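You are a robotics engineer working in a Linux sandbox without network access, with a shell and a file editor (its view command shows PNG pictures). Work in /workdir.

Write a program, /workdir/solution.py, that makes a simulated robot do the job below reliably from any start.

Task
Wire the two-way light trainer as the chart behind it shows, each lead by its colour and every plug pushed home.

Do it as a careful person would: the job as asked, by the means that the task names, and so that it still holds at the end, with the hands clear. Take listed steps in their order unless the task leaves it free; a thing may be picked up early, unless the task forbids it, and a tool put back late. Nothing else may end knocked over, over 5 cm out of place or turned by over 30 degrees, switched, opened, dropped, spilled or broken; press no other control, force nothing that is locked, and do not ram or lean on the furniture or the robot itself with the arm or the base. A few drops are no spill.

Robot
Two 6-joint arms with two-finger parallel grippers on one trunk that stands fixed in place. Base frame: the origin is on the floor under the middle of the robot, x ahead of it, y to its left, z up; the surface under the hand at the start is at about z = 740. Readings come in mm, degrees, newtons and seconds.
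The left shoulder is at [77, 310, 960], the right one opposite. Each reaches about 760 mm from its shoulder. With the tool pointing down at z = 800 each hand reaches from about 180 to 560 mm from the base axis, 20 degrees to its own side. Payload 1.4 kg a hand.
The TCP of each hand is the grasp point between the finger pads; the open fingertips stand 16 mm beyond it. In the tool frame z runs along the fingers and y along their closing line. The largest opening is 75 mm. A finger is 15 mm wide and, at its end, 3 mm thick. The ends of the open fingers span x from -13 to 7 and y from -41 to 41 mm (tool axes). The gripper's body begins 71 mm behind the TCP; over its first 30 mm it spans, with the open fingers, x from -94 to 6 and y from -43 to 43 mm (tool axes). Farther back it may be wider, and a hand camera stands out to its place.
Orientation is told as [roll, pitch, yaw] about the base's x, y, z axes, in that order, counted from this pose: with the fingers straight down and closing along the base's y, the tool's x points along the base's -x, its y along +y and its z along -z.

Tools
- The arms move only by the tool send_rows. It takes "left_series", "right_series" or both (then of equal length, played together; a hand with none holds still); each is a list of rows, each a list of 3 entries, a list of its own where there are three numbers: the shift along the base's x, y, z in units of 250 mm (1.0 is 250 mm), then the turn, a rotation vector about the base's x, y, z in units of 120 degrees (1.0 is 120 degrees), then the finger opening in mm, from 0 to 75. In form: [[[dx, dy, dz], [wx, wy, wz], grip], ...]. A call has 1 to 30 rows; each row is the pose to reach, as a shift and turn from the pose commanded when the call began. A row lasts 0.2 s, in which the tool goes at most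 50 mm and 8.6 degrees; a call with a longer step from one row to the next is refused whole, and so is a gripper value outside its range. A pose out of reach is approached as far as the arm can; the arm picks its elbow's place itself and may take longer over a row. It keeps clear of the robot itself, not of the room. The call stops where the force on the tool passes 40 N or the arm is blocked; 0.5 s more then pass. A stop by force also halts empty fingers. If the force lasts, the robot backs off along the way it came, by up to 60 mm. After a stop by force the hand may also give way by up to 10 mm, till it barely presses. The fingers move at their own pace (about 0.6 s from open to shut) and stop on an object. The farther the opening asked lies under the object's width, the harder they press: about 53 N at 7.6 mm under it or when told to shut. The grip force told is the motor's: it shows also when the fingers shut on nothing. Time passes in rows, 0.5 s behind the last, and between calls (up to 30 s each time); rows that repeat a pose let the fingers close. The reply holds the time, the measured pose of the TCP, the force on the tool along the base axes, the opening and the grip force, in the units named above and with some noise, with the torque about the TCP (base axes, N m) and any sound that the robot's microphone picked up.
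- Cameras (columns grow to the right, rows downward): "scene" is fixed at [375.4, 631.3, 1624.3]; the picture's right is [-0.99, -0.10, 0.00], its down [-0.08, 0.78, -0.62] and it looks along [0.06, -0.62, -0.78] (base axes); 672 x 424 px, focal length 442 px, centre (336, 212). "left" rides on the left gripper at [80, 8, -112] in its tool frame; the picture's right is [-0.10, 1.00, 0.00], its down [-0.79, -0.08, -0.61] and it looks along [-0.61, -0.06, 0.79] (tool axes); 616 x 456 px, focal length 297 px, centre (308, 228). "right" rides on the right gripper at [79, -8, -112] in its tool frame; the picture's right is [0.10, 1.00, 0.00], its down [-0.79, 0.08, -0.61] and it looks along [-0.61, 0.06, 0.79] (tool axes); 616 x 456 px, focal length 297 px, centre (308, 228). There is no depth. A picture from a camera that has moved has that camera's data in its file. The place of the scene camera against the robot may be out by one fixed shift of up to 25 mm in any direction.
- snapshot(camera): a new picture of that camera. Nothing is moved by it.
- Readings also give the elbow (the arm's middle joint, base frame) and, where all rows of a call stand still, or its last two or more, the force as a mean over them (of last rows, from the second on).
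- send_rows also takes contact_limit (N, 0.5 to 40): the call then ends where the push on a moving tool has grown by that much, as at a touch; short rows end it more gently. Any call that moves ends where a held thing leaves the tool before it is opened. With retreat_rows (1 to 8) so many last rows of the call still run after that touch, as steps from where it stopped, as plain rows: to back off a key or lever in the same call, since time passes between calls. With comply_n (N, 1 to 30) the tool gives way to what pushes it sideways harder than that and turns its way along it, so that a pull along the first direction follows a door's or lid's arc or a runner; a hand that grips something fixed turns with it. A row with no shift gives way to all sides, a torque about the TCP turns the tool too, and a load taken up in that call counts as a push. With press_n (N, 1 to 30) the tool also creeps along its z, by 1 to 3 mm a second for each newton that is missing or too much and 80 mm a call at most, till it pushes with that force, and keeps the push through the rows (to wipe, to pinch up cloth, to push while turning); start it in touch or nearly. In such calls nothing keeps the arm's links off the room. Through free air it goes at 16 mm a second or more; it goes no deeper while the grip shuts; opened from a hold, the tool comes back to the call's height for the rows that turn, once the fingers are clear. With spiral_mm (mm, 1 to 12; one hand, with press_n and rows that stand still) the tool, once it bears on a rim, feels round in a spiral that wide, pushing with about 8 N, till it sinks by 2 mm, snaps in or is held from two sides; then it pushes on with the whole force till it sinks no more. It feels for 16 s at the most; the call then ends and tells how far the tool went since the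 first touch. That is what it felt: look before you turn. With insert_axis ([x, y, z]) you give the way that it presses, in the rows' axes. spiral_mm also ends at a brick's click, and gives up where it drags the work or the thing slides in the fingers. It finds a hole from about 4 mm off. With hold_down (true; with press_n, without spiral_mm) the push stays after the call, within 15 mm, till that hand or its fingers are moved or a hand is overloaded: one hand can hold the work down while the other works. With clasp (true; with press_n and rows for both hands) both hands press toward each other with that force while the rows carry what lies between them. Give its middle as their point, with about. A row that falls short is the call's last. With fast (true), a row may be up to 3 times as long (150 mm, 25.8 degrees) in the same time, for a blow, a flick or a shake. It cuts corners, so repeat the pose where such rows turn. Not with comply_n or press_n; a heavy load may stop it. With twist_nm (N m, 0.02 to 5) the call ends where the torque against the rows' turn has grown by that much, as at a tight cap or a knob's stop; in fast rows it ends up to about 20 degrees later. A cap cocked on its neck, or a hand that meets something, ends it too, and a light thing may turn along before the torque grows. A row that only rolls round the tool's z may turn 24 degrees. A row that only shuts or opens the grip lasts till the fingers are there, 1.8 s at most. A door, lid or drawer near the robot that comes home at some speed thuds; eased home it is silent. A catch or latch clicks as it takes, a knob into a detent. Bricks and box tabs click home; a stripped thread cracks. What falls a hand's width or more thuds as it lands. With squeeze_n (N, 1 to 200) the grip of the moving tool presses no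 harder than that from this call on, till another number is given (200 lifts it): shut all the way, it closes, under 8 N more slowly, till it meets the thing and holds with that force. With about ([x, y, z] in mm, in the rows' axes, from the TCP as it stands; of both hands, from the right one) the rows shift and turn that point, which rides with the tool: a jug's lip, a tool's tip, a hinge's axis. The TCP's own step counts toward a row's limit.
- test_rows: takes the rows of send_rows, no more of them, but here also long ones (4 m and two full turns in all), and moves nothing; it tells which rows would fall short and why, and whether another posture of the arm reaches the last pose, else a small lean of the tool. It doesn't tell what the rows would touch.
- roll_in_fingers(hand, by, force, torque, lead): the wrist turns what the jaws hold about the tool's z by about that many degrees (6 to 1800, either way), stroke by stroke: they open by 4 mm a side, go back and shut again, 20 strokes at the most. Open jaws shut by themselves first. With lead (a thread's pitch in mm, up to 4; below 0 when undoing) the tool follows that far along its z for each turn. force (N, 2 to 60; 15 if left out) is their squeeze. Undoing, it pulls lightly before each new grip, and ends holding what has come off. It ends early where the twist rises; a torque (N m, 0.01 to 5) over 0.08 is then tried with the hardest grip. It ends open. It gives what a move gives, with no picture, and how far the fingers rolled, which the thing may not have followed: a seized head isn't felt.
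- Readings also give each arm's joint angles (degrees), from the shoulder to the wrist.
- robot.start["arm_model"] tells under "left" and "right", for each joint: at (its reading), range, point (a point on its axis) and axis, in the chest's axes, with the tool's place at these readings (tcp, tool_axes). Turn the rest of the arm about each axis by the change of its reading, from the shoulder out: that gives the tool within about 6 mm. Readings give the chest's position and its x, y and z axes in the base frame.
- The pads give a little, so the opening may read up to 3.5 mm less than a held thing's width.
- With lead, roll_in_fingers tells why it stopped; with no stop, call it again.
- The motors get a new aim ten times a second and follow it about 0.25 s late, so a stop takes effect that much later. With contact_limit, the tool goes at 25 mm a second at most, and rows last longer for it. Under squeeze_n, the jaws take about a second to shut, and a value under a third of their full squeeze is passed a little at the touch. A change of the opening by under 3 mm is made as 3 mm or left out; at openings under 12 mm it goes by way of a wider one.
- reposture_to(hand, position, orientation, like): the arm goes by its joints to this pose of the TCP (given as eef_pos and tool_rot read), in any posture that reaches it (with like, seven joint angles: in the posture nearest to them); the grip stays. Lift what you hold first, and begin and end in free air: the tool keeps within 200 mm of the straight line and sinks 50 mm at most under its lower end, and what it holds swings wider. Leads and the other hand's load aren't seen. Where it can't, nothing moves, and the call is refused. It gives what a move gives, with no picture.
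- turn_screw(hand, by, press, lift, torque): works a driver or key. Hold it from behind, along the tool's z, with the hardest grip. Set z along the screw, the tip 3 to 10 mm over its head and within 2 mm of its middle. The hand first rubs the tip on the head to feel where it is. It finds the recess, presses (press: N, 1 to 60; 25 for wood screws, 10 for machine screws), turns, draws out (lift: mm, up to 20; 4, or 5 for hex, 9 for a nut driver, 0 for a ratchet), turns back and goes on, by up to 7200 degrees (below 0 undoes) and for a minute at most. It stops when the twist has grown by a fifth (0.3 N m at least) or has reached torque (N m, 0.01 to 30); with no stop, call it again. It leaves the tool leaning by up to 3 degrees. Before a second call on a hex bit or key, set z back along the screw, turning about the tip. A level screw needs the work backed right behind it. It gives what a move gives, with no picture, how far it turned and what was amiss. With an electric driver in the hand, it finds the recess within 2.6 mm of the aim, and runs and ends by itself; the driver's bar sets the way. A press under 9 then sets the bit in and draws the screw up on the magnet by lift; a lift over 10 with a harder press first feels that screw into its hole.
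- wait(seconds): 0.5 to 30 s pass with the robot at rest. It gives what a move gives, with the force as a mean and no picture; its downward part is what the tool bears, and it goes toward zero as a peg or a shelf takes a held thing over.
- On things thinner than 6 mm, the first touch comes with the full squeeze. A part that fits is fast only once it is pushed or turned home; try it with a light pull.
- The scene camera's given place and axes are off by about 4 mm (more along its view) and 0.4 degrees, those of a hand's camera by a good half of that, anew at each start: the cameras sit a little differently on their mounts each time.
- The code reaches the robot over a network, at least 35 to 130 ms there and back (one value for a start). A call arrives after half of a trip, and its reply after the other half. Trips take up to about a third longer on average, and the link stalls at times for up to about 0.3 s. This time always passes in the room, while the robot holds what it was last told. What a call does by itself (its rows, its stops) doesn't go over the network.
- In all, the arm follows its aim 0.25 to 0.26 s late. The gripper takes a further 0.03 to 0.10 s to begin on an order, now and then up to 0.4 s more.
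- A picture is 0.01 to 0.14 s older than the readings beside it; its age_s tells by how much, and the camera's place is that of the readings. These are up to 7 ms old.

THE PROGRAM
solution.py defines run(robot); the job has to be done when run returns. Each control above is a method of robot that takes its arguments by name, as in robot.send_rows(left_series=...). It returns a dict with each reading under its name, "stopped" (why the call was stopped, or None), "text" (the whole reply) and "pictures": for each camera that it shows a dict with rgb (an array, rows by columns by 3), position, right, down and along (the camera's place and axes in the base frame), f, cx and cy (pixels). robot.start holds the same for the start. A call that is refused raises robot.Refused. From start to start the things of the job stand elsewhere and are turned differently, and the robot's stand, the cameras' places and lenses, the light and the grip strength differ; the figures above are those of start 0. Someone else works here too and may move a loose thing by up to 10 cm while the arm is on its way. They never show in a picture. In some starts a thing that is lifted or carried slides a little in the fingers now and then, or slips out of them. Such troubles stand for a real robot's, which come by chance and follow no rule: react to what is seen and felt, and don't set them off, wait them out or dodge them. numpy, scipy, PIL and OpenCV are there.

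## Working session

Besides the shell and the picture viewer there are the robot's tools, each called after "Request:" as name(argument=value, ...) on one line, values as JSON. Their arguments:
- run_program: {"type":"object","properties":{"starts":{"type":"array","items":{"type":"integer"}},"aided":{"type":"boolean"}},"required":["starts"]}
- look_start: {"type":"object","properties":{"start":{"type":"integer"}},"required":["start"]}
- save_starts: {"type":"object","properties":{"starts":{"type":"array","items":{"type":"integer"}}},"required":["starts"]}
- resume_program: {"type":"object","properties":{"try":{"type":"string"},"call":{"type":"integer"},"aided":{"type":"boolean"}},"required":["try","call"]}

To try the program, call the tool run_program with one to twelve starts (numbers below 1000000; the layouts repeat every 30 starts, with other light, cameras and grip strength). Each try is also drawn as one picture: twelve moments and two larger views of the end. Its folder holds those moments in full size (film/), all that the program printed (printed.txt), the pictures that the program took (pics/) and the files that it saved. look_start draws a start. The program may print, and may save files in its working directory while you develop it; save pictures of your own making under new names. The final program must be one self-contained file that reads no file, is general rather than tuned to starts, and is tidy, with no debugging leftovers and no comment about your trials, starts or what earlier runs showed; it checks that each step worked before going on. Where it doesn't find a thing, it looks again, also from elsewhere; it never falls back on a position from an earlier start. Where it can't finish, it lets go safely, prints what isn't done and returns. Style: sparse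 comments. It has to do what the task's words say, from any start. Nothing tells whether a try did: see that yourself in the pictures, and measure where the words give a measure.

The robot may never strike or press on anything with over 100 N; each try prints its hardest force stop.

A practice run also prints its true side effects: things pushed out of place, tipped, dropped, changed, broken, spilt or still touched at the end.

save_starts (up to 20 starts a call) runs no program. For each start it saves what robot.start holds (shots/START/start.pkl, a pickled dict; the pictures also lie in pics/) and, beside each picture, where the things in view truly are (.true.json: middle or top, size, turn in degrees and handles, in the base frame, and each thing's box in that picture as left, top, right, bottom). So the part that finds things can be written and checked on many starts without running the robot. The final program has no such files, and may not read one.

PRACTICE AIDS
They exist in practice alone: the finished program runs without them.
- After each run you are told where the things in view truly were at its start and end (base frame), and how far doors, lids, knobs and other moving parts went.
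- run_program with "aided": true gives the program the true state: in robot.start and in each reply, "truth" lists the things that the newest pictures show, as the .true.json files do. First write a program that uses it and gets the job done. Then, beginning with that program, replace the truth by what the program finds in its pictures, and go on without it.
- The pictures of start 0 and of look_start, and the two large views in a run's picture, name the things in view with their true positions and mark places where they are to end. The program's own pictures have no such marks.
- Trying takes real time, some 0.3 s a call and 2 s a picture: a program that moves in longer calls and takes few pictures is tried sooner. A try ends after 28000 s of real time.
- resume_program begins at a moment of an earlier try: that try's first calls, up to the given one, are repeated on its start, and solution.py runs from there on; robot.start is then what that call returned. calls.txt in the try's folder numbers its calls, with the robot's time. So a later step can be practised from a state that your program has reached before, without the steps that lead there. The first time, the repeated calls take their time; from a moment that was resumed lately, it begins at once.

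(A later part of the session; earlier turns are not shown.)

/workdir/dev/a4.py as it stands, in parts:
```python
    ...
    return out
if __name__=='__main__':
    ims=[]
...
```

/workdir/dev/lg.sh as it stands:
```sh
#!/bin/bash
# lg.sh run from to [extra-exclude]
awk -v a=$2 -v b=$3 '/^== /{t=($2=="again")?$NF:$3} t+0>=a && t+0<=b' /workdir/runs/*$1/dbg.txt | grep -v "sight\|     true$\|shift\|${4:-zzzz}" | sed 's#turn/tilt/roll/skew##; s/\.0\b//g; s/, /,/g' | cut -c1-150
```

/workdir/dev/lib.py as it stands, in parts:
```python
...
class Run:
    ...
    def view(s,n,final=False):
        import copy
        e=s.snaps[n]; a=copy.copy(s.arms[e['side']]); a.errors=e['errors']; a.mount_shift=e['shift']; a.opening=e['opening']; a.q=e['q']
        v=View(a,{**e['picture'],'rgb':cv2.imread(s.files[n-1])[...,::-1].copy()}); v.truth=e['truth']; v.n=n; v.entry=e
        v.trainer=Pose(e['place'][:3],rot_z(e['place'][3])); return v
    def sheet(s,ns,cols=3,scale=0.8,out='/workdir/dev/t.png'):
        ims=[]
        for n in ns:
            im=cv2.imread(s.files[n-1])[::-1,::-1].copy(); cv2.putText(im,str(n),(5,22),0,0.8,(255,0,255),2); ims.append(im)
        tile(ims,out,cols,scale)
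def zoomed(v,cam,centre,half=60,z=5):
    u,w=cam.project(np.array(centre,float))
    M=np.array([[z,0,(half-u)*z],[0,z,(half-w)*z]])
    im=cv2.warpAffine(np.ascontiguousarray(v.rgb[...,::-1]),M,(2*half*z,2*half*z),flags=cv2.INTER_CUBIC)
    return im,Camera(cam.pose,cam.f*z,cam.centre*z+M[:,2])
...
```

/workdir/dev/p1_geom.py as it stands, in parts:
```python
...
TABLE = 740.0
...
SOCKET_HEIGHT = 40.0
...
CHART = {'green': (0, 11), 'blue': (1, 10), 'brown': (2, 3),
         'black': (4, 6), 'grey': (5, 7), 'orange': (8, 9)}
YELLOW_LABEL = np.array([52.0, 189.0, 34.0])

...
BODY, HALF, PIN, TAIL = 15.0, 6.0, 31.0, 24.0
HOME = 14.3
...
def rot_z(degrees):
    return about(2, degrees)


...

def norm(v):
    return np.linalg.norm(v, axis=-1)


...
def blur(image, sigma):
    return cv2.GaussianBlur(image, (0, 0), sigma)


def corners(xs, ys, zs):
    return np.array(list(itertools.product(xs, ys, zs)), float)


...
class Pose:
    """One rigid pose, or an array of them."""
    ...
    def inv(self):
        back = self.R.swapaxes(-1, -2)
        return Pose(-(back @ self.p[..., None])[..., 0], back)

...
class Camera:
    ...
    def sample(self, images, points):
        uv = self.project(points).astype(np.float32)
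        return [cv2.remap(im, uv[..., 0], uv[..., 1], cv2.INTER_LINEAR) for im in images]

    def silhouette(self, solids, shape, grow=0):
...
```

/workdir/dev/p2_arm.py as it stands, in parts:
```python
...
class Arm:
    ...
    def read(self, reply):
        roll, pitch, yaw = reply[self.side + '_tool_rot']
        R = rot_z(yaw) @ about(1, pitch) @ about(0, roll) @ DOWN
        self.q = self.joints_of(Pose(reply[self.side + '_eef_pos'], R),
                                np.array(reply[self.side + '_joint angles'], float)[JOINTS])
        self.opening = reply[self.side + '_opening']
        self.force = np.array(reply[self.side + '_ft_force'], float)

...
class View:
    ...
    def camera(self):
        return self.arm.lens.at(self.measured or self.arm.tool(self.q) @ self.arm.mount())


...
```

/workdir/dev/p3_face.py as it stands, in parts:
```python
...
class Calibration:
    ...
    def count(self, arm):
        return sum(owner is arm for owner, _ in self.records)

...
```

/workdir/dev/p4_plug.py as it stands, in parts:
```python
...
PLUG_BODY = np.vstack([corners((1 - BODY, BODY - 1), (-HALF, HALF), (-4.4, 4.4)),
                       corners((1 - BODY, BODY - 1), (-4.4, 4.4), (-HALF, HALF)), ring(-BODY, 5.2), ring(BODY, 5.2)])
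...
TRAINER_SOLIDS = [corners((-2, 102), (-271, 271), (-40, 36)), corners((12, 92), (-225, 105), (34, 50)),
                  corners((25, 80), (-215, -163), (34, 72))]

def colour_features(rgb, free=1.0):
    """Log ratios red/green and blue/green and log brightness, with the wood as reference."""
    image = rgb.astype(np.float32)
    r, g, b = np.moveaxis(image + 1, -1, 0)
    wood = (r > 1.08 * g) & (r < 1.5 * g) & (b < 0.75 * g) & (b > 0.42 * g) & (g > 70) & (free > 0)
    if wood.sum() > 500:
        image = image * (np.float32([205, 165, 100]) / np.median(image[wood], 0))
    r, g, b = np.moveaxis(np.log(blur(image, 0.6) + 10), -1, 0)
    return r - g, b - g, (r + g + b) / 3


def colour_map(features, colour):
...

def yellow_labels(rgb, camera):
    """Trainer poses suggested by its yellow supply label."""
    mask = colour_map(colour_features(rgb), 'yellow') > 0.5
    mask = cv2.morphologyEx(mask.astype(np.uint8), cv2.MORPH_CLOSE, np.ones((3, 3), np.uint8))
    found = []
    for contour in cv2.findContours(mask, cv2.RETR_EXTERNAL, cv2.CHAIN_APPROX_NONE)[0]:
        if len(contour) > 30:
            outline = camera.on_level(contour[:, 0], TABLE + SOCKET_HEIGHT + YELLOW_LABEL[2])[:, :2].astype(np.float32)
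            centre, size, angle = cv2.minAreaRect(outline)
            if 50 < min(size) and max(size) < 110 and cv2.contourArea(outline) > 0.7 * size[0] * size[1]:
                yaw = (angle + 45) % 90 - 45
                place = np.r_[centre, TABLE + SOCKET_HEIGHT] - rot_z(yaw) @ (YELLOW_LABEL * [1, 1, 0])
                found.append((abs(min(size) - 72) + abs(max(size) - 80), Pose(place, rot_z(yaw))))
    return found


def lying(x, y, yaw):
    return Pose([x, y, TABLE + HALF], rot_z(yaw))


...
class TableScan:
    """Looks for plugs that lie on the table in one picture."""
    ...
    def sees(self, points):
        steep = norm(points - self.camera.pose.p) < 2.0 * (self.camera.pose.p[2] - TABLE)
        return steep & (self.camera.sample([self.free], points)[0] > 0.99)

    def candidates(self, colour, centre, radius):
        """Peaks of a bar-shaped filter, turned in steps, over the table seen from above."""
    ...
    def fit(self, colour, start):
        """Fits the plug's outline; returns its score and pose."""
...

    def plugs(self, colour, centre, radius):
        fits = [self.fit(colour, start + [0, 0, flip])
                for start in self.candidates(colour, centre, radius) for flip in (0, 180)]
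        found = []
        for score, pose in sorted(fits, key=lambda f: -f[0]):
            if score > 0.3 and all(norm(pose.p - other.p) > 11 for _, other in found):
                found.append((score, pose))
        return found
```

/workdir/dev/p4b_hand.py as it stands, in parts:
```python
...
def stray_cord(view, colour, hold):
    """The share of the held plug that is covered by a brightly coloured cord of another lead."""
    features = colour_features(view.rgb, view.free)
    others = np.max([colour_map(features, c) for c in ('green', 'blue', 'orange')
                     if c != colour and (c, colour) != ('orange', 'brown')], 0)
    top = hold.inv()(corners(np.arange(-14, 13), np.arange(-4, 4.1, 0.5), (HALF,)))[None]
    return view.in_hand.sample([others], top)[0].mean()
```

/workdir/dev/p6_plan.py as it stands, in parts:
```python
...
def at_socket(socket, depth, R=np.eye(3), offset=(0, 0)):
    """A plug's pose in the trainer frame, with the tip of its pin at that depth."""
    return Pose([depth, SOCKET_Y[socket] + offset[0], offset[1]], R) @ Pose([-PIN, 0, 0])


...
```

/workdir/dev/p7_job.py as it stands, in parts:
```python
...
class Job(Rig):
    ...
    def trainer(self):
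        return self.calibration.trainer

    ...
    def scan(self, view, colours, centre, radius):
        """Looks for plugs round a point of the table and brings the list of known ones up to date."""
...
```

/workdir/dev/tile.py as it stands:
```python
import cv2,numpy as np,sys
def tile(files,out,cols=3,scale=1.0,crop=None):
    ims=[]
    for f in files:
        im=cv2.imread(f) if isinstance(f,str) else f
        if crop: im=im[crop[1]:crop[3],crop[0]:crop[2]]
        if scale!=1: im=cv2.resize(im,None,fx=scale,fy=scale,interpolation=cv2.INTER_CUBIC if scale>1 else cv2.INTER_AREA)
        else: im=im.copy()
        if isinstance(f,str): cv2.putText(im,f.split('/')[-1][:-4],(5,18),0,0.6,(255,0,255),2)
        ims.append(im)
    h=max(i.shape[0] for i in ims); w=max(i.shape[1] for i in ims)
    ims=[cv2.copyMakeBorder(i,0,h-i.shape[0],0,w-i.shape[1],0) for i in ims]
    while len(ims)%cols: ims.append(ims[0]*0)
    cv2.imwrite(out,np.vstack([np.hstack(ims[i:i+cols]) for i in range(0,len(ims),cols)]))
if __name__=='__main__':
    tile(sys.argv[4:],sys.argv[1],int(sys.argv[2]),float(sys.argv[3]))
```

```bash
cd /workdir/dev; for s in 7 14 25 27 9 3; do echo "--- $s"; grep -h "^== \| plan \|before\|seen\|  met\|tried\|hold \|not find" ../runs/015_start$s/dbg.txt | python3 -c "
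import sys,re
blocks=re.split(r'(?m)^== ',sys.stdin.read())
for b in blocks:
    if b.count('tried')>1:
        L=[l.strip().replace('.0,',',').replace(', ',',') for l in b.split('\n') if 'before' not in l]
        plan=[l for l in L if l.startswith('plan')][-1].split()
        print(L[0].split('[')[0],plan[2:4]); print('   '+' '.join(l for l in L[1:] if not l.startswith('plan')).replace('hold','\n    hold')[:1100])
"; done | cut -c1-210
```

```text
--- 7
blue 267.3  ['1', 'left']
   
    hold [-0.2,0.2,-0.8] 58 
    hold [-2.8,-0.2,1.2] 60 seen [-16.7,-0.8,-0.8] [([-25.7,0.3,-2.9],-90,106)] met [0.8,-0.2,-0.0] F [-2.9,0.3,-0.4] tried [2.7,0.9,1.3] F [-12.5,0.2,-0.2] 
    hold [0.4,0.1,0.7] 66 seen [-13.8,2.2,0.2] [([-22.6,2.4,-1.8],-88,107)] met [1,0.5,-1.0] F [-2.4,0.8,-1.0] tried [3.6,1.5,-0.0] F [-13.5,1.1,1.7] 
    hold [-0.2,0,0.7] 67 seen [-15.2,-1.4,-1.4] [([-23.4,-0.8,-2.7],-89,108)] met [1.2,1.6,-0.5] F [-3.1,0.3,-0.2] tried [3.2,2.9,0.3] F [-12.8,-0.4,1.8] setback with plug: the pin does not find the socket SETB
orange 521.6  ['8', 'left']
   
    hold [-3.8,-0.6,1.5] 77 
    hold [-0.2,0.1,0.9] 64 seen [-13.8,-3.3,-3.0] [([-22,-2.9,-5.4],0,91)] met [0.2,0.8,-0.4] F [-4.7,1,-0.9] tried [3.3,3.7,-0.1] F [-12.4,0.1,0.7] 
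    hold [-0.5,0.2,-0.3] 62 seen [-14.1,1.2,-0.3] [([-21.9,2.1,-3.4],0,92)] met [3.6,3.8,-0.1] F [-4.3,1.1,-1.0] tried [12.8,6.5,0.1] F [-11.3,1.4,-0.0] 
brown 726.4  ['3', 'left']
   
    hold [3.4,0.3,1.3] 63 
    hold [0.1,-0.1,0.0] 60 seen [-14.6,0.8,-0.6] [] met [4.3,1.1,2.1] F [-1.5,-1.6,-0.3] tried [7,3.4,2.8] F [-14.5,0.6,1.9] 
    hold [0.2,-0,-0.4] 55 seen [-11.7,2,0.8] [] met [5.7,3.9,-0.2] F [-2.4,0.3,-1.4] tried [17.3,6.4,-0.3] F [-8.2,0.9,-3.7] 
--- 14
orange 438.3  ['9', 'right']
   
    hold [1.5,0.5,-0.2] 114 
    hold [0,0.1,0.3] 107 seen [-17.2,-1.9,-3.0] [([-44.7,-10.4,-4.3],-1,89)] met [-0.2,-0.4,-0.4] F [-3.8,0.2,0.7] tried [1.9,-0.2,0.2] F [-10.9,0.4,-2.1] 
    hold [-0.2,0,0.5] 103 seen [-13.9,1,-0.4] [([-41.6,-8.4,-2.2],-1,90)] met [4.3,-2,1.6] F [-3.6,-0.6,-0.6] tried [13.2,-1.9,2.1] F [-10.7,-0.1,0.7] 
black 774.4  ['6', 'right']
   
    hold [-4.4,-0.8,3.2] 82 
    hold [0,-0.1,0.1] 84 seen [-14.3,-3.2,-2.3] [([-36.5,-12.9,-5.6],-1,93)] met [-2.5,1.1,0.8] F [-4,0.2,-1.5] tried [0.1,1.1,1.2] F [-13,-0.3,0.1] 
    hold [0,-0,0.0] 83 seen [-15,-1,-1.7] [([-37.4,-10.8,-4.6],-1,92)] met [-2.4,0.6,0.0] F [-3.3,0.5,-0.8] tried [0.2,0.6,0.4] F [-13,0.9,1.0] 
    hold [0.1,-0,-0.0] 81 seen [-14.8,1.3,0.2] [([-36.3,-8.8,-2.6],-1,93)] met [-2.4,1.5,-1.8] F [-4.4,-0.7,0.2] tried [-0.1,1.4,-0.9] F [-11.3,1.5,1.4] setback with plug: the pin does not find the socket SETBA
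black 897.3  ['6', 'right']
   
    hold [3.2,0.6,7.6] 76 
    hold [0.5,0.2,0.9] 79 seen [-14.1,-0.4,-1.6] [([-43.4,-9.7,-1.6],-1,88)] met [4.5,0.5,4.2] F [-3.6,-1.3,0.2] tried [7.1,-0,4.4] F [-13.5,-0.8,2.7] 
    hold [0.2,0.1,0.1] 78 seen [-13.4,-0.9,-0.7] [([-43.3,-9.7,-0.6],-1,89)] met [4.8,-1.1,3.1] F [-1.9,-0.2,0.4] tried [7.3,-1.3,3.3] F [-12.1,0.1,0.0] 
    hold [-0.1,0,0.1] 79 seen [-15.2,-1.1,-0.9] [([-45.4,-10.6,-0.6],-1,89)] met [5.1,-0.2,3.0] F [-4.4,0.3,-1.1] tried [7.4,-0.6,3.3] F [-14.8,-1,1.9] setback with plug: the pin does not find the socket SETBAC
--- 25
orange 291.1  ['9', 'right']
   
    hold [2.1,0.5,-0.6] 105 
    hold [-0,-0,0.8] 110 seen [-16,-0,-2.5] [([-42,-8.3,-3.9],-2,89)] met [1.7,1.6,0.7] F [-3.4,-0.8,-0.1] tried [4.3,1.5,0.9] F [-13.1,-0.4,-0.2] 
    hold [-0,-0,0.3] 111 seen [-14.1,1,-1.4] [([-39.8,-7.3,-2.9],-2,90)] met [5.5,-1.4,0.6] F [-0.8,1.3,-3.3] tried [14.8,-1.8,0.4] F [-10.4,0.2,2.2] 
black 537.6  ['6', 'right']
   
    hold [-1.4,-0.5,-0.2] 60 
    hold [-0.6,-0.2,-1.8] 78 seen [-16.7,0,0.5] [([-31.1,-8.7,-7.3],-2,90)] met [-4.1,1.2,-3.1] F [-3.9,-0.7,0.3] tried [-1.1,0,-3.0] F [-13,0.8,0.7] 
    hold [-1.5,-1.3,4.1] 80 seen [-16.1,0.1,-5.9] [([-29.2,-8.9,-10.5],-2,88)] met [-5.6,-2.5,-3.8] F [-5.4,-2.4,-0.7] tried [-3.2,-3.1,-3.6] F [-13.1,-0.9,0.2] 
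    hold [0.5,-0,-0.5] 77 seen [-14.7,-0.8,-0.4] [([-27.3,-10.1,-6.6],-2,93)] met [-5.7,0.1,-4.4] F [-5.8,-2.4,-1.7] tried [-3.1,-0.4,-4.0] F [-12.8,1.6,0.4] setback with plug: the pin does not find the socket 
--- 27
--- 9
grey 357.9  ['5', 'left']
   
    hold [1.2,0.2,0.1] 61 
    hold [1.4,1,-4.5] 74 seen [-10.8,1.9,2.8] [([-39.7,-3.8,-2.5],-1,90)] met [4.3,-0.2,0.7] F [-0.8,-2.3,1.5] tried [7.9,1.9,-0.0] F [-13.2,1.6,2.1] 
    hold [-1.5,-0.3,2.5] 68 seen [-17,0.5,-3.9] [([-44.6,-4.9,-5.5],-1,85)] met [6.4,1,1.9] F [-3.8,2.2,-1.8] tried [15.3,3.1,1.5] F [-12,1.9,0.4] 
--- 3
grey 542.9  ['5', 'right']
   
    hold [0.3,0.1,-1.1] 73 
    hold [0.1,0.1,-0.0] 49 seen [-14.9,1.5,-1.5] [([-35,22.4,-2.4],91,89)] met [3.6,1,3.3] F [-2.2,2,-0.1] tried [6,-0.6,3.6] F [-13.6,-1.2,1.4] 
    hold [0.9,1.8,-7.9] 77 seen [-13.1,-1.9,4.5] [([-32.9,19.5,-2.4],98,90)] met [4.1,0,1.2] F [-4,0.1,0.1] tried [6.8,-1.5,1.6] F [-15.3,-1.3,0.5] 
    hold [-2.1,-0.4,6.2] 67 seen [-15.8,0.1,-3.1] [([-34,20.4,-3.5],92,81)] met [6.5,-1,2.0] F [-3,-0.8,-1.4] tried [14.7,-2.7,2.7] F [-11.3,-0.6,-1.3] 
brown 836.8  ['3', 'left']
   
    hold [-0.4,-0.3,0.8] 82 
    hold [0,-0.1,0.3] 75 seen [-11.4,0.2,-0.5] [([-33,20.9,-1.5],3,92)] met [2.4,-0,3.2] F [-4.1,0,-1.1] tried [5.3,0.8,3.4] F [-13.8,0.9,1.9] 
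    hold [0.3,-0,-0.1] 80 seen [-15.2,0.6,-1.3] [([-36.9,20.7,-2.5],3,92)] met [6.2,1.1,-1.0] F [-3.1,-0.1,-2.9] tried [15.8,2,-1.0] F [-12,0.4,-0.8] 
```

```bash
cd /workdir/dev; cat > a2.py <<'E'
from lib import *
r=Run('015_start25')
last={}
for n,e in r.snaps.items():
    for t in e['truth']:
        if 'plug' in t['name'] and t['centre'][2]>775 and t['centre'][0]>455:
            k=(t['name'][:5],round(t['centre'][1]/36))
            v=(t['centre'],t['tilt'])
            if k not in last or abs(last[k][0][0]-v[0][0])>0.5: print(n,e['clock'],e['by'],k,v); last[k]=v
print([ (n,e['clock']) for n,e in r.snaps.items() if e['by']=='review'])
E
python3 a2.py | head -40; ./lg.sh 015_start25 60 290 "scan\|before\|touch\|true\|hold\|grip\|lifted" | head -70
```

```text
36 155.9 hover ('green', 10) ([463.0, 355.0, 780.0], 91)
40 189.5 inspect ('blue ', -2) ([463.0, -59.0, 780.0], 91)
45 235.3 hover ('blue ', 9) ([461.0, 319.0, 780.0], 91)
49 274.8 inspect ('grey ', 4) ([463.0, 157.0, 780.0], 89)
58 303.0 lift ('orang', -5) ([483.0, -173.0, 781.0], 90)
62 348.8 inspect ('orang', -1) ([463.0, -23.0, 780.0], 91)
67 400.6 press_again ('orang', 1) ([458.0, 31.0, 780.0], 89)
69 426.7 hover ('orang', 1) ([463.0, 31.0, 780.0], 89)
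71 435.0 lift ('brown', 12) ([514.0, 443.0, 778.0], 90)
73 470.0 inspect ('brown', 8) ([463.0, 283.0, 780.0], 90)
78 514.4 hover ('brown', 6) ([463.0, 229.0, 780.0], 90)
84 548.4 lift ('black', -4) ([658.0, -133.0, 780.0], 91)
95 654.2 inspect ('black', 3) ([463.0, 103.0, 780.0], 90)
100 691.9 review ('black', 5) ([463.0, 193.0, 780.0], 91)
[(100, 691.9), (101, 693.8), (102, 695.8), (103, 697.7), (116, 735.2), (117, 737.1), (118, 739.1), (119, 741.1), (137, 796.5), (138, 798.9), (139, 801.2), (140, 803.1)]
== green 94.2 [0]
 plan green 11 left 53.1 [-14.4,50.7] -113.1  0 25 32 20 True
  !! 106.3 stopped in row 5 (left hand): the force on the tool passed its limit at 46 N (the readings None
  SETBACK stopped in row 5 (left hand): the force on the tool passed its limit at 46 N (the readings are from after the stop); the commanded pose is n
== green 107.9 [0]
 plan green 11 left 63.2 [-15.4,51.4] -112.3  0 25 32 30 True
  !! 111.2 stopped in row 5 (left hand): the force on the tool passed its limit at 49 N (the readings None
  SETBACK stopped in row 5 (left hand): the force on the tool passed its limit at 49 N (the readings are from after the stop); the commanded pose is n
== green 112.8 [0]
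 plan green 11 left 72.5 [-15.9,49.5] -113.4  180 34 -32 0 False
  SETBACK the plug has left the fingers
== green 129.8 [0]
 plan green 11 left 80.3 [-16.1,52.8] -114.7  0 25 24 20 True
  SETBACK no plug within reach was found
== blue 153 [0]
 plan blue 10 right 0 [-118.5,-79.7] 76  0 25 0 0 True
  seen [-14.1,2.3,-0.4] [([-43.4,-5.6,-0.9],-2,91)]
   met [4.7,-0.9,-0.3] F [-2.4,-0.6,-1.2]
   tried [14.8,-1.1,0.2] F [-10.2,0.6,-1.6]
  !! 181.3 None snap
   push 17 [21.9,-1.4,0.5] F [-16.1,-1,0.7] True
   eased [16,1.1,-0.3] F [-0.5,1,-0.7]
== blue 189.5 [0,10]
 plan blue 1 left 3.7 [-75.7,-87.5] 77  0 25 0 -10 True
  seen [-12.6,-1.5,0] [([-28,-10.9,0.4],-2,90)]
   met [5.4,-0.8,-0.5] F [-2.3,-0,-2.1]
   tried [15.9,-0.1,0.5] F [-9.1,1.9,-2.8]
  !! 226 None snap
   push 17 [20.1,0.3,1.3] F [-17.6,0.9,-0.3] True
   eased [15.3,-0.3,-1.1] F [0.9,0.7,-0]
== grey 231.7 [0,1,10]
 plan grey 5 left 0 [-16.6,336.2] -73.7  0 25 0 0 True
  seen [-13.2,1.2,0] [([-34.7,-7.7,-1.6],-2,89)]
   met [7.6,0.5,1.7] F [-2.9,0.2,-0.3]
   tried [19.3,2.3,2.3] F [-10.5,1.2,0.5]
  !! 267.1 None snap
   push 17 [22.5,3,3] F [-15.6,1,-0.1] True
   eased [17,-0.9,1.2] F [-0.7,-0.1,-0]
== grey 274.8 [0,1,5,10]
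  SETBACK no plug within reach was found
```

```bash
cd /workdir/dev; cat > a3.py <<'E'
from lib import *
r=Run('015_start25'); r.sheet([43,44,100,101],cols=2,scale=1.0)
E
python3 a3.py
```

```text
(no output)
```

View /workdir/dev/t.png

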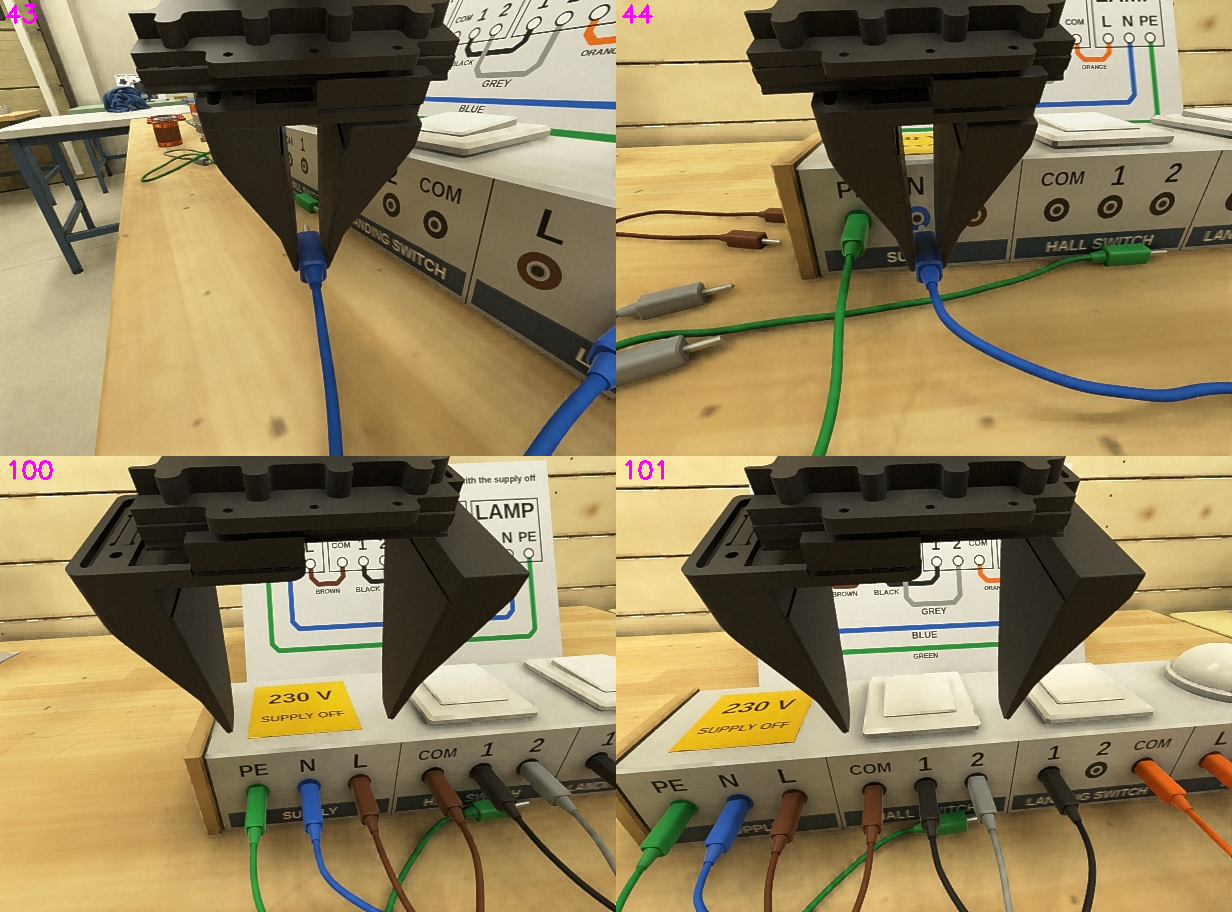

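```bash
cd /workdir/dev; cat ../runs/015_*/dbg.txt | grep "SETBACK\|setback with" | cut -c1-70 | sort | uniq -c | sort -rn; cat ../runs/015_*/dbg.txt | grep "  touch" | python3 -c "
import sys,re,numpy as np
A=np.array([[float(x) for x in re.findall(r'-?\d+\.?\d*',l)][:4] for l in sys.stdin]); print(len(A)); print(np.percentile(A,[2,10,50,90,98],axis=0).round(1))"; grep -h "lifted" ../runs/015_*/dbg.txt | awk '{print $3}' | sort -n | uniq -c | tr '\n' ';'; cat > a3.py <<'E'
from lib import *
r=Run('015_start5'); r.sheet([41,42,44,45,58,59],cols=3,scale=0.8)
E
python3 a3.py
```

```text
     32   SETBACK the plug is not where it was
     20   SETBACK no plug could be made out
     19   SETBACK no plug within reach was found
     16   SETBACK the fingers stand on something
     11   SETBACK the plug has left the fingers
      7   setback with plug: the pin does not find the socket
      7   SETBACK the pin does not find the socket
      5   setback with plug: the grip is not clean
      5   setback with plug: another cord is between the fingers
      5   SETBACK the hand is held back
      5   SETBACK the grip is not clean
      4   SETBACK a pose is out of reach
      4   SETBACK a lead is caught
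      3   SETBACK the plug has not gone in
      3   SETBACK another cord is between the fingers
      2   setback with plug: the plug has not gone in
      2   setback with plug: a lead is caught
      2   SETBACK stopped in row 5 (left hand): the force on the tool passed i
      1   SETBACK the hand met something on its way down
      1   SETBACK stopped in row 7 (right hand): the force on the tool passed 
      1   SETBACK stopped in row 6 (right hand): the force on the tool passed 
      1   SETBACK stopped in row 5 (right hand): the force on the tool passed 
      1   SETBACK stopped in row 4 (right hand): the force on the tool passed 
      1   SETBACK stopped in row 3 (right hand): the force on the tool passed 
      1   SETBACK stopped in row 2 (right hand): the force on the tool passed 
136
[[-5.3 -5.5 -3.6 -3.7]
 [-3.1 -3.7 -1.8 -2. ]
 [-0.6 -0.  -0.3 -0.4]
 [ 2.4  3.4  8.8  8. ]
 [ 5.3  5.9 15.7 15.5]]
      1 10.2;      1 10.5;      2 10.6;      4 10.7;     10 10.8;     15 10.9;     32 11.0;     31 11.2;      5 11.3;      1 11.4;      1 11.5;      1 11.8;      1 15.1;      1 15.2;      3 15.5;
```

View /workdir/dev/t.png

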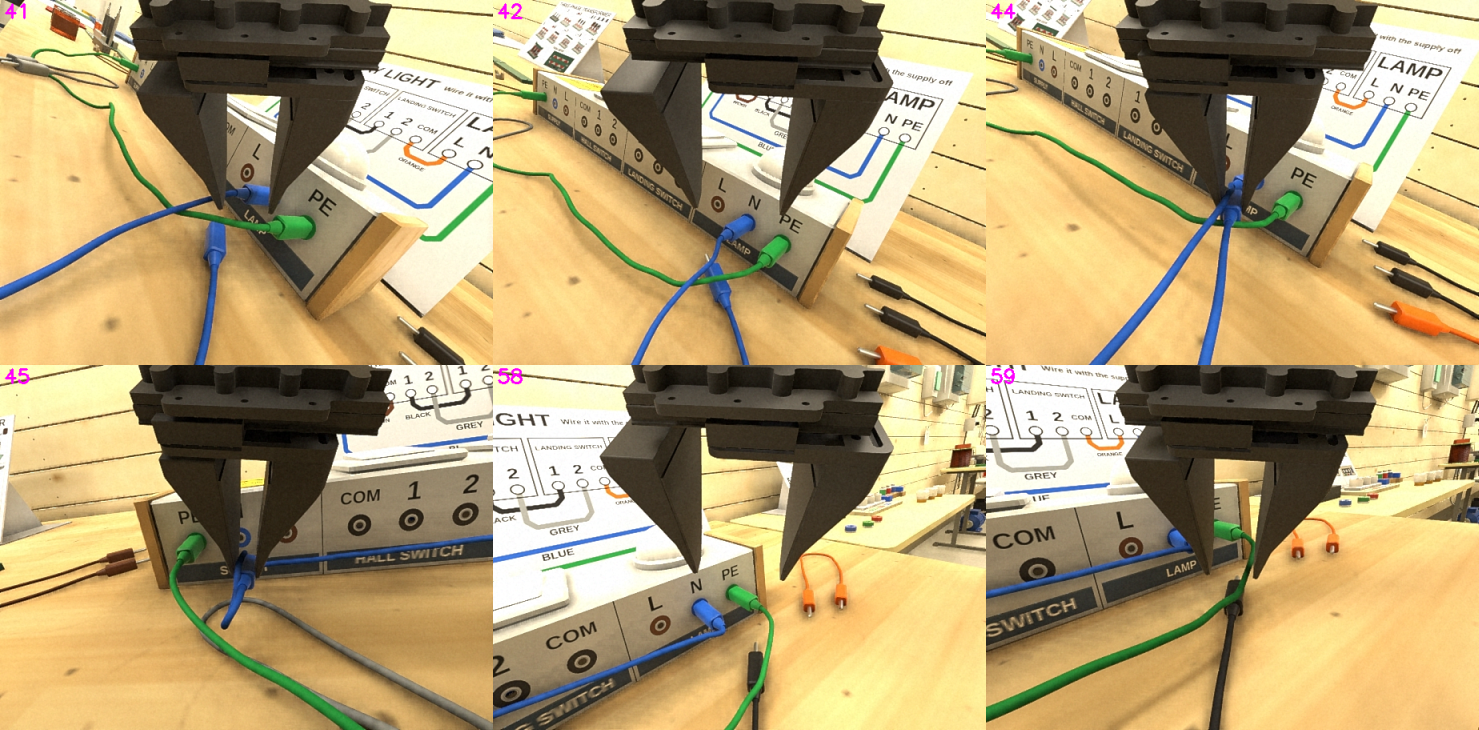

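```bash
cd /workdir/dev; python3 - <<'E'
import re
s=open('p1_geom.py').read()
s=s.replace("YELLOW_LABEL =","CORD_LENGTH = {**dict.fromkeys(CHART, 300.0), 'green': 580.0, 'blue': 510.0}\nTABLE_EDGE = -182.0\nYELLOW_LABEL =")
s=s.replace('''def norm(v):''','''def direction(degrees):
    return rot_z(degrees)[..., 0]


def norm(v):''')
open('p1_geom.py','w').write(s)
s=open('p4_plug.py').read()
s=s.replace('''

def colour_features''','''FLANKS = corners(np.arange(-13, 14), np.r_[-16:-8, 9:17], (2 - HALF,))
PLUG_TOP = corners(np.arange(-13, 13), np.arange(-3, 3.1, 1), (HALF,))

Plug = collections.namedtuple('Plug', 'score pose dirt')


def colour_features''',1)
s=s.replace('''def lying(x, y, yaw):
    return Pose([x, y, TABLE + HALF], rot_z(yaw))''','''def lying(x, y, yaw, table=TABLE):
    return Pose(np.stack([x, y, 0 * x + table + HALF], -1), rot_z(yaw))''')
a=s.index('    def plugs(self')
s=s[:a]+'''    def dirt(self, colour, pose):
        """How much lies where the fingers would go; a cord across the plug counts double."""
        free = self.free * (1 - self.camera.silhouette([pose(PLUG_BODY)], self.free.shape, 3))
        wood, own, seen = self.camera.sample([self.wood, self.other[colour], free], pose(FLANKS)[None])
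        bright = np.max([self.other[c] for c in strangers(colour)], 0)
        return (((1 - wood + own) * seen).sum() / (seen.sum() + 20)
                + self.camera.sample([bright], pose(PLUG_TOP)[None])[0].mean())

    def plugs(self, colour, centre, radius):
        fits = [self.fit(colour, start + [0, 0, flip])
                for start in self.candidates(colour, centre, radius) for flip in (0, 180)]
        found = []
        for score, pose in sorted(fits, key=lambda f: -f[0]):
            if score > 0.3 and all(norm(pose.p - other.pose.p) > 11 for other in found):
                found.append(Plug(score, pose, self.dirt(colour, pose)))
        return found

    def cord(self, colour, near):
        """The piece of cord that runs through or close by a pose, or None."""
        shift, turn, _ = corners(np.arange(-12, 12.1, 0.5), np.arange(-30, 31, 10), (0,)).T
        poses = near @ Pose(np.outer(shift, [0, 1, 0]), rot_z(turn))
        core, flanks = [self.camera.sample([self.other[colour] * self.free], poses(corners(np.arange(-9, 10), ys, (2 - HALF,))))[0]
                        for ys in ((-1, 0, 1), (-6, 6))]
        score = core.mean(1) - flanks.mean(1) - np.abs(shift) / 80
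        return poses[score.argmax()] if score.max() > 0.3 else None


class TableMap:
    """The table round the trainer as last seen from above: bare wood and each lead's colour."""
    POINTS = corners(np.arange(-200, 261, 2), np.arange(-560, 561, 2), (2 - SOCKET_HEIGHT,)).reshape(231, 561, 3)
    TURNS = np.array([0, 8, -8, 20, -20])

    def __init__(self):
        self.layers = {name: np.zeros(self.POINTS.shape[:2], np.float32) for name in ('wood', *CHART)}

    def update(self, scan, trainer):
        points = trainer(self.POINTS)
        seen = scan.sees(points) & (self.POINTS[..., 0] > TABLE_EDGE)
        for name, image in {'wood': scan.wood, **scan.other}.items():
            self.layers[name][seen] = scan.camera.sample([blur(image, 0.6)], points)[0][seen]

    def at(self, name, points):
        cells = np.float32((points[..., :2] - self.POINTS[0, 0, :2]) / 2)
        return cv2.remap(self.layers[name], cells[..., 1], cells[..., 0], cv2.INTER_LINEAR)

    def trace(self, colour, start, yaw, length):
        """Follows a cord from a point in steps of 5 mm, as far as it shows."""
        paths, yaws, scores = start[None, None, :2], np.array([yaw]), np.zeros(1)
        best, best_path = 0, paths[0]
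        for _ in range(int(length / 5)):
            yaws = yaws[:, None] + self.TURNS
            ends = paths[:, -1:] + 5 * direction(yaws)[..., :2]
            fresh = (norm(ends[:, :, None] - paths[:, None, :-3]) > 5).all(-1)
            scores = (scores[:, None] + 2.5 * self.at(colour, ends) * fresh - self.at('wood', ends) - 0.15
                      - np.abs(self.TURNS) / 50).ravel()
            order, ends, yaws = np.argsort(-scores), ends.reshape(-1, 2), yaws.ravel()
            keep = order[np.sort(np.unique(np.c_[ends // 2, yaws // 12][order], axis=0, return_index=True)[1])[:200]]
            paths = np.concatenate([paths[keep // len(self.TURNS)], ends[keep, None]], 1)
            yaws, scores = yaws[keep], scores[keep]
            if scores[0] > best:
                best, best_path = scores[0], paths[0]
            elif scores[0] < best - 16:
                break
        return best_path
'''
s=s.replace('''def yellow_labels''','''def strangers(colour):
    """The bright colours that cannot be taken for this one."""
    return [c for c in ('green', 'blue', 'orange') if c != colour and (c, colour) != ('orange', 'brown')]


def yellow_labels''')
open('p4_plug.py','w').write(s)
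s=open('p4b_hand.py').read()
a=s.index("    others = np.max([colour_map")
s=s[:a]+'''    others = np.max([colour_map(features, c) for c in strangers(colour)], 0)
    return view.in_hand.sample([others], hold.inv()(PLUG_TOP)[None])[0].mean()
'''
open('p4b_hand.py','w').write(s)
E
cat > t_dirt.py <<'E'
from lib import *
def scan_of(v):
    hidden=[v.trainer(s) for s in TRAINER_SOLIDS+[at_socket(k,HOME)(s) for k in v.entry['seated'] for s in SEATED_SOLIDS]]
    return TableScan(v.rgb,v.camera,v.free,hidden)
if __name__=='__main__':
    out=[]
    for name in ('5','7','25','27','9','14','3'):
        r=Run('015_start'+name); k=0
        for n,e in r.snaps.items():
            if e['by']!='inspect' or e['clock']>700: continue
            items=[(c,s,p,y) for c,_,_,f in e.get('scans',[]) for s,p,y in f if s>0.45]
            if not items: continue
            v=r.view(n); sc=scan_of(v)
            for c,s,p,y in items:
                pose=lying(p[0],p[1],y); d=sc.dirt(c,pose)
                im,_=zoomed(v,v.camera,p,half=32,z=2); im=im[::-1,::-1].copy()
                cv2.putText(im,f'{d:.2f} {c[:3]}',(2,14),0,0.5,(255,0,255),2); out.append((d,im))
    out.sort(key=lambda o:-o[0]); print(len(out),np.percentile([o[0] for o in out],[25,50,75,90])*100)
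    tile([o[1] for o in out[:66]],'t.png',11,1)
E
python3 t_dirt.py
```

```text
144 [ 0.   0.   0.6 62.1]
```

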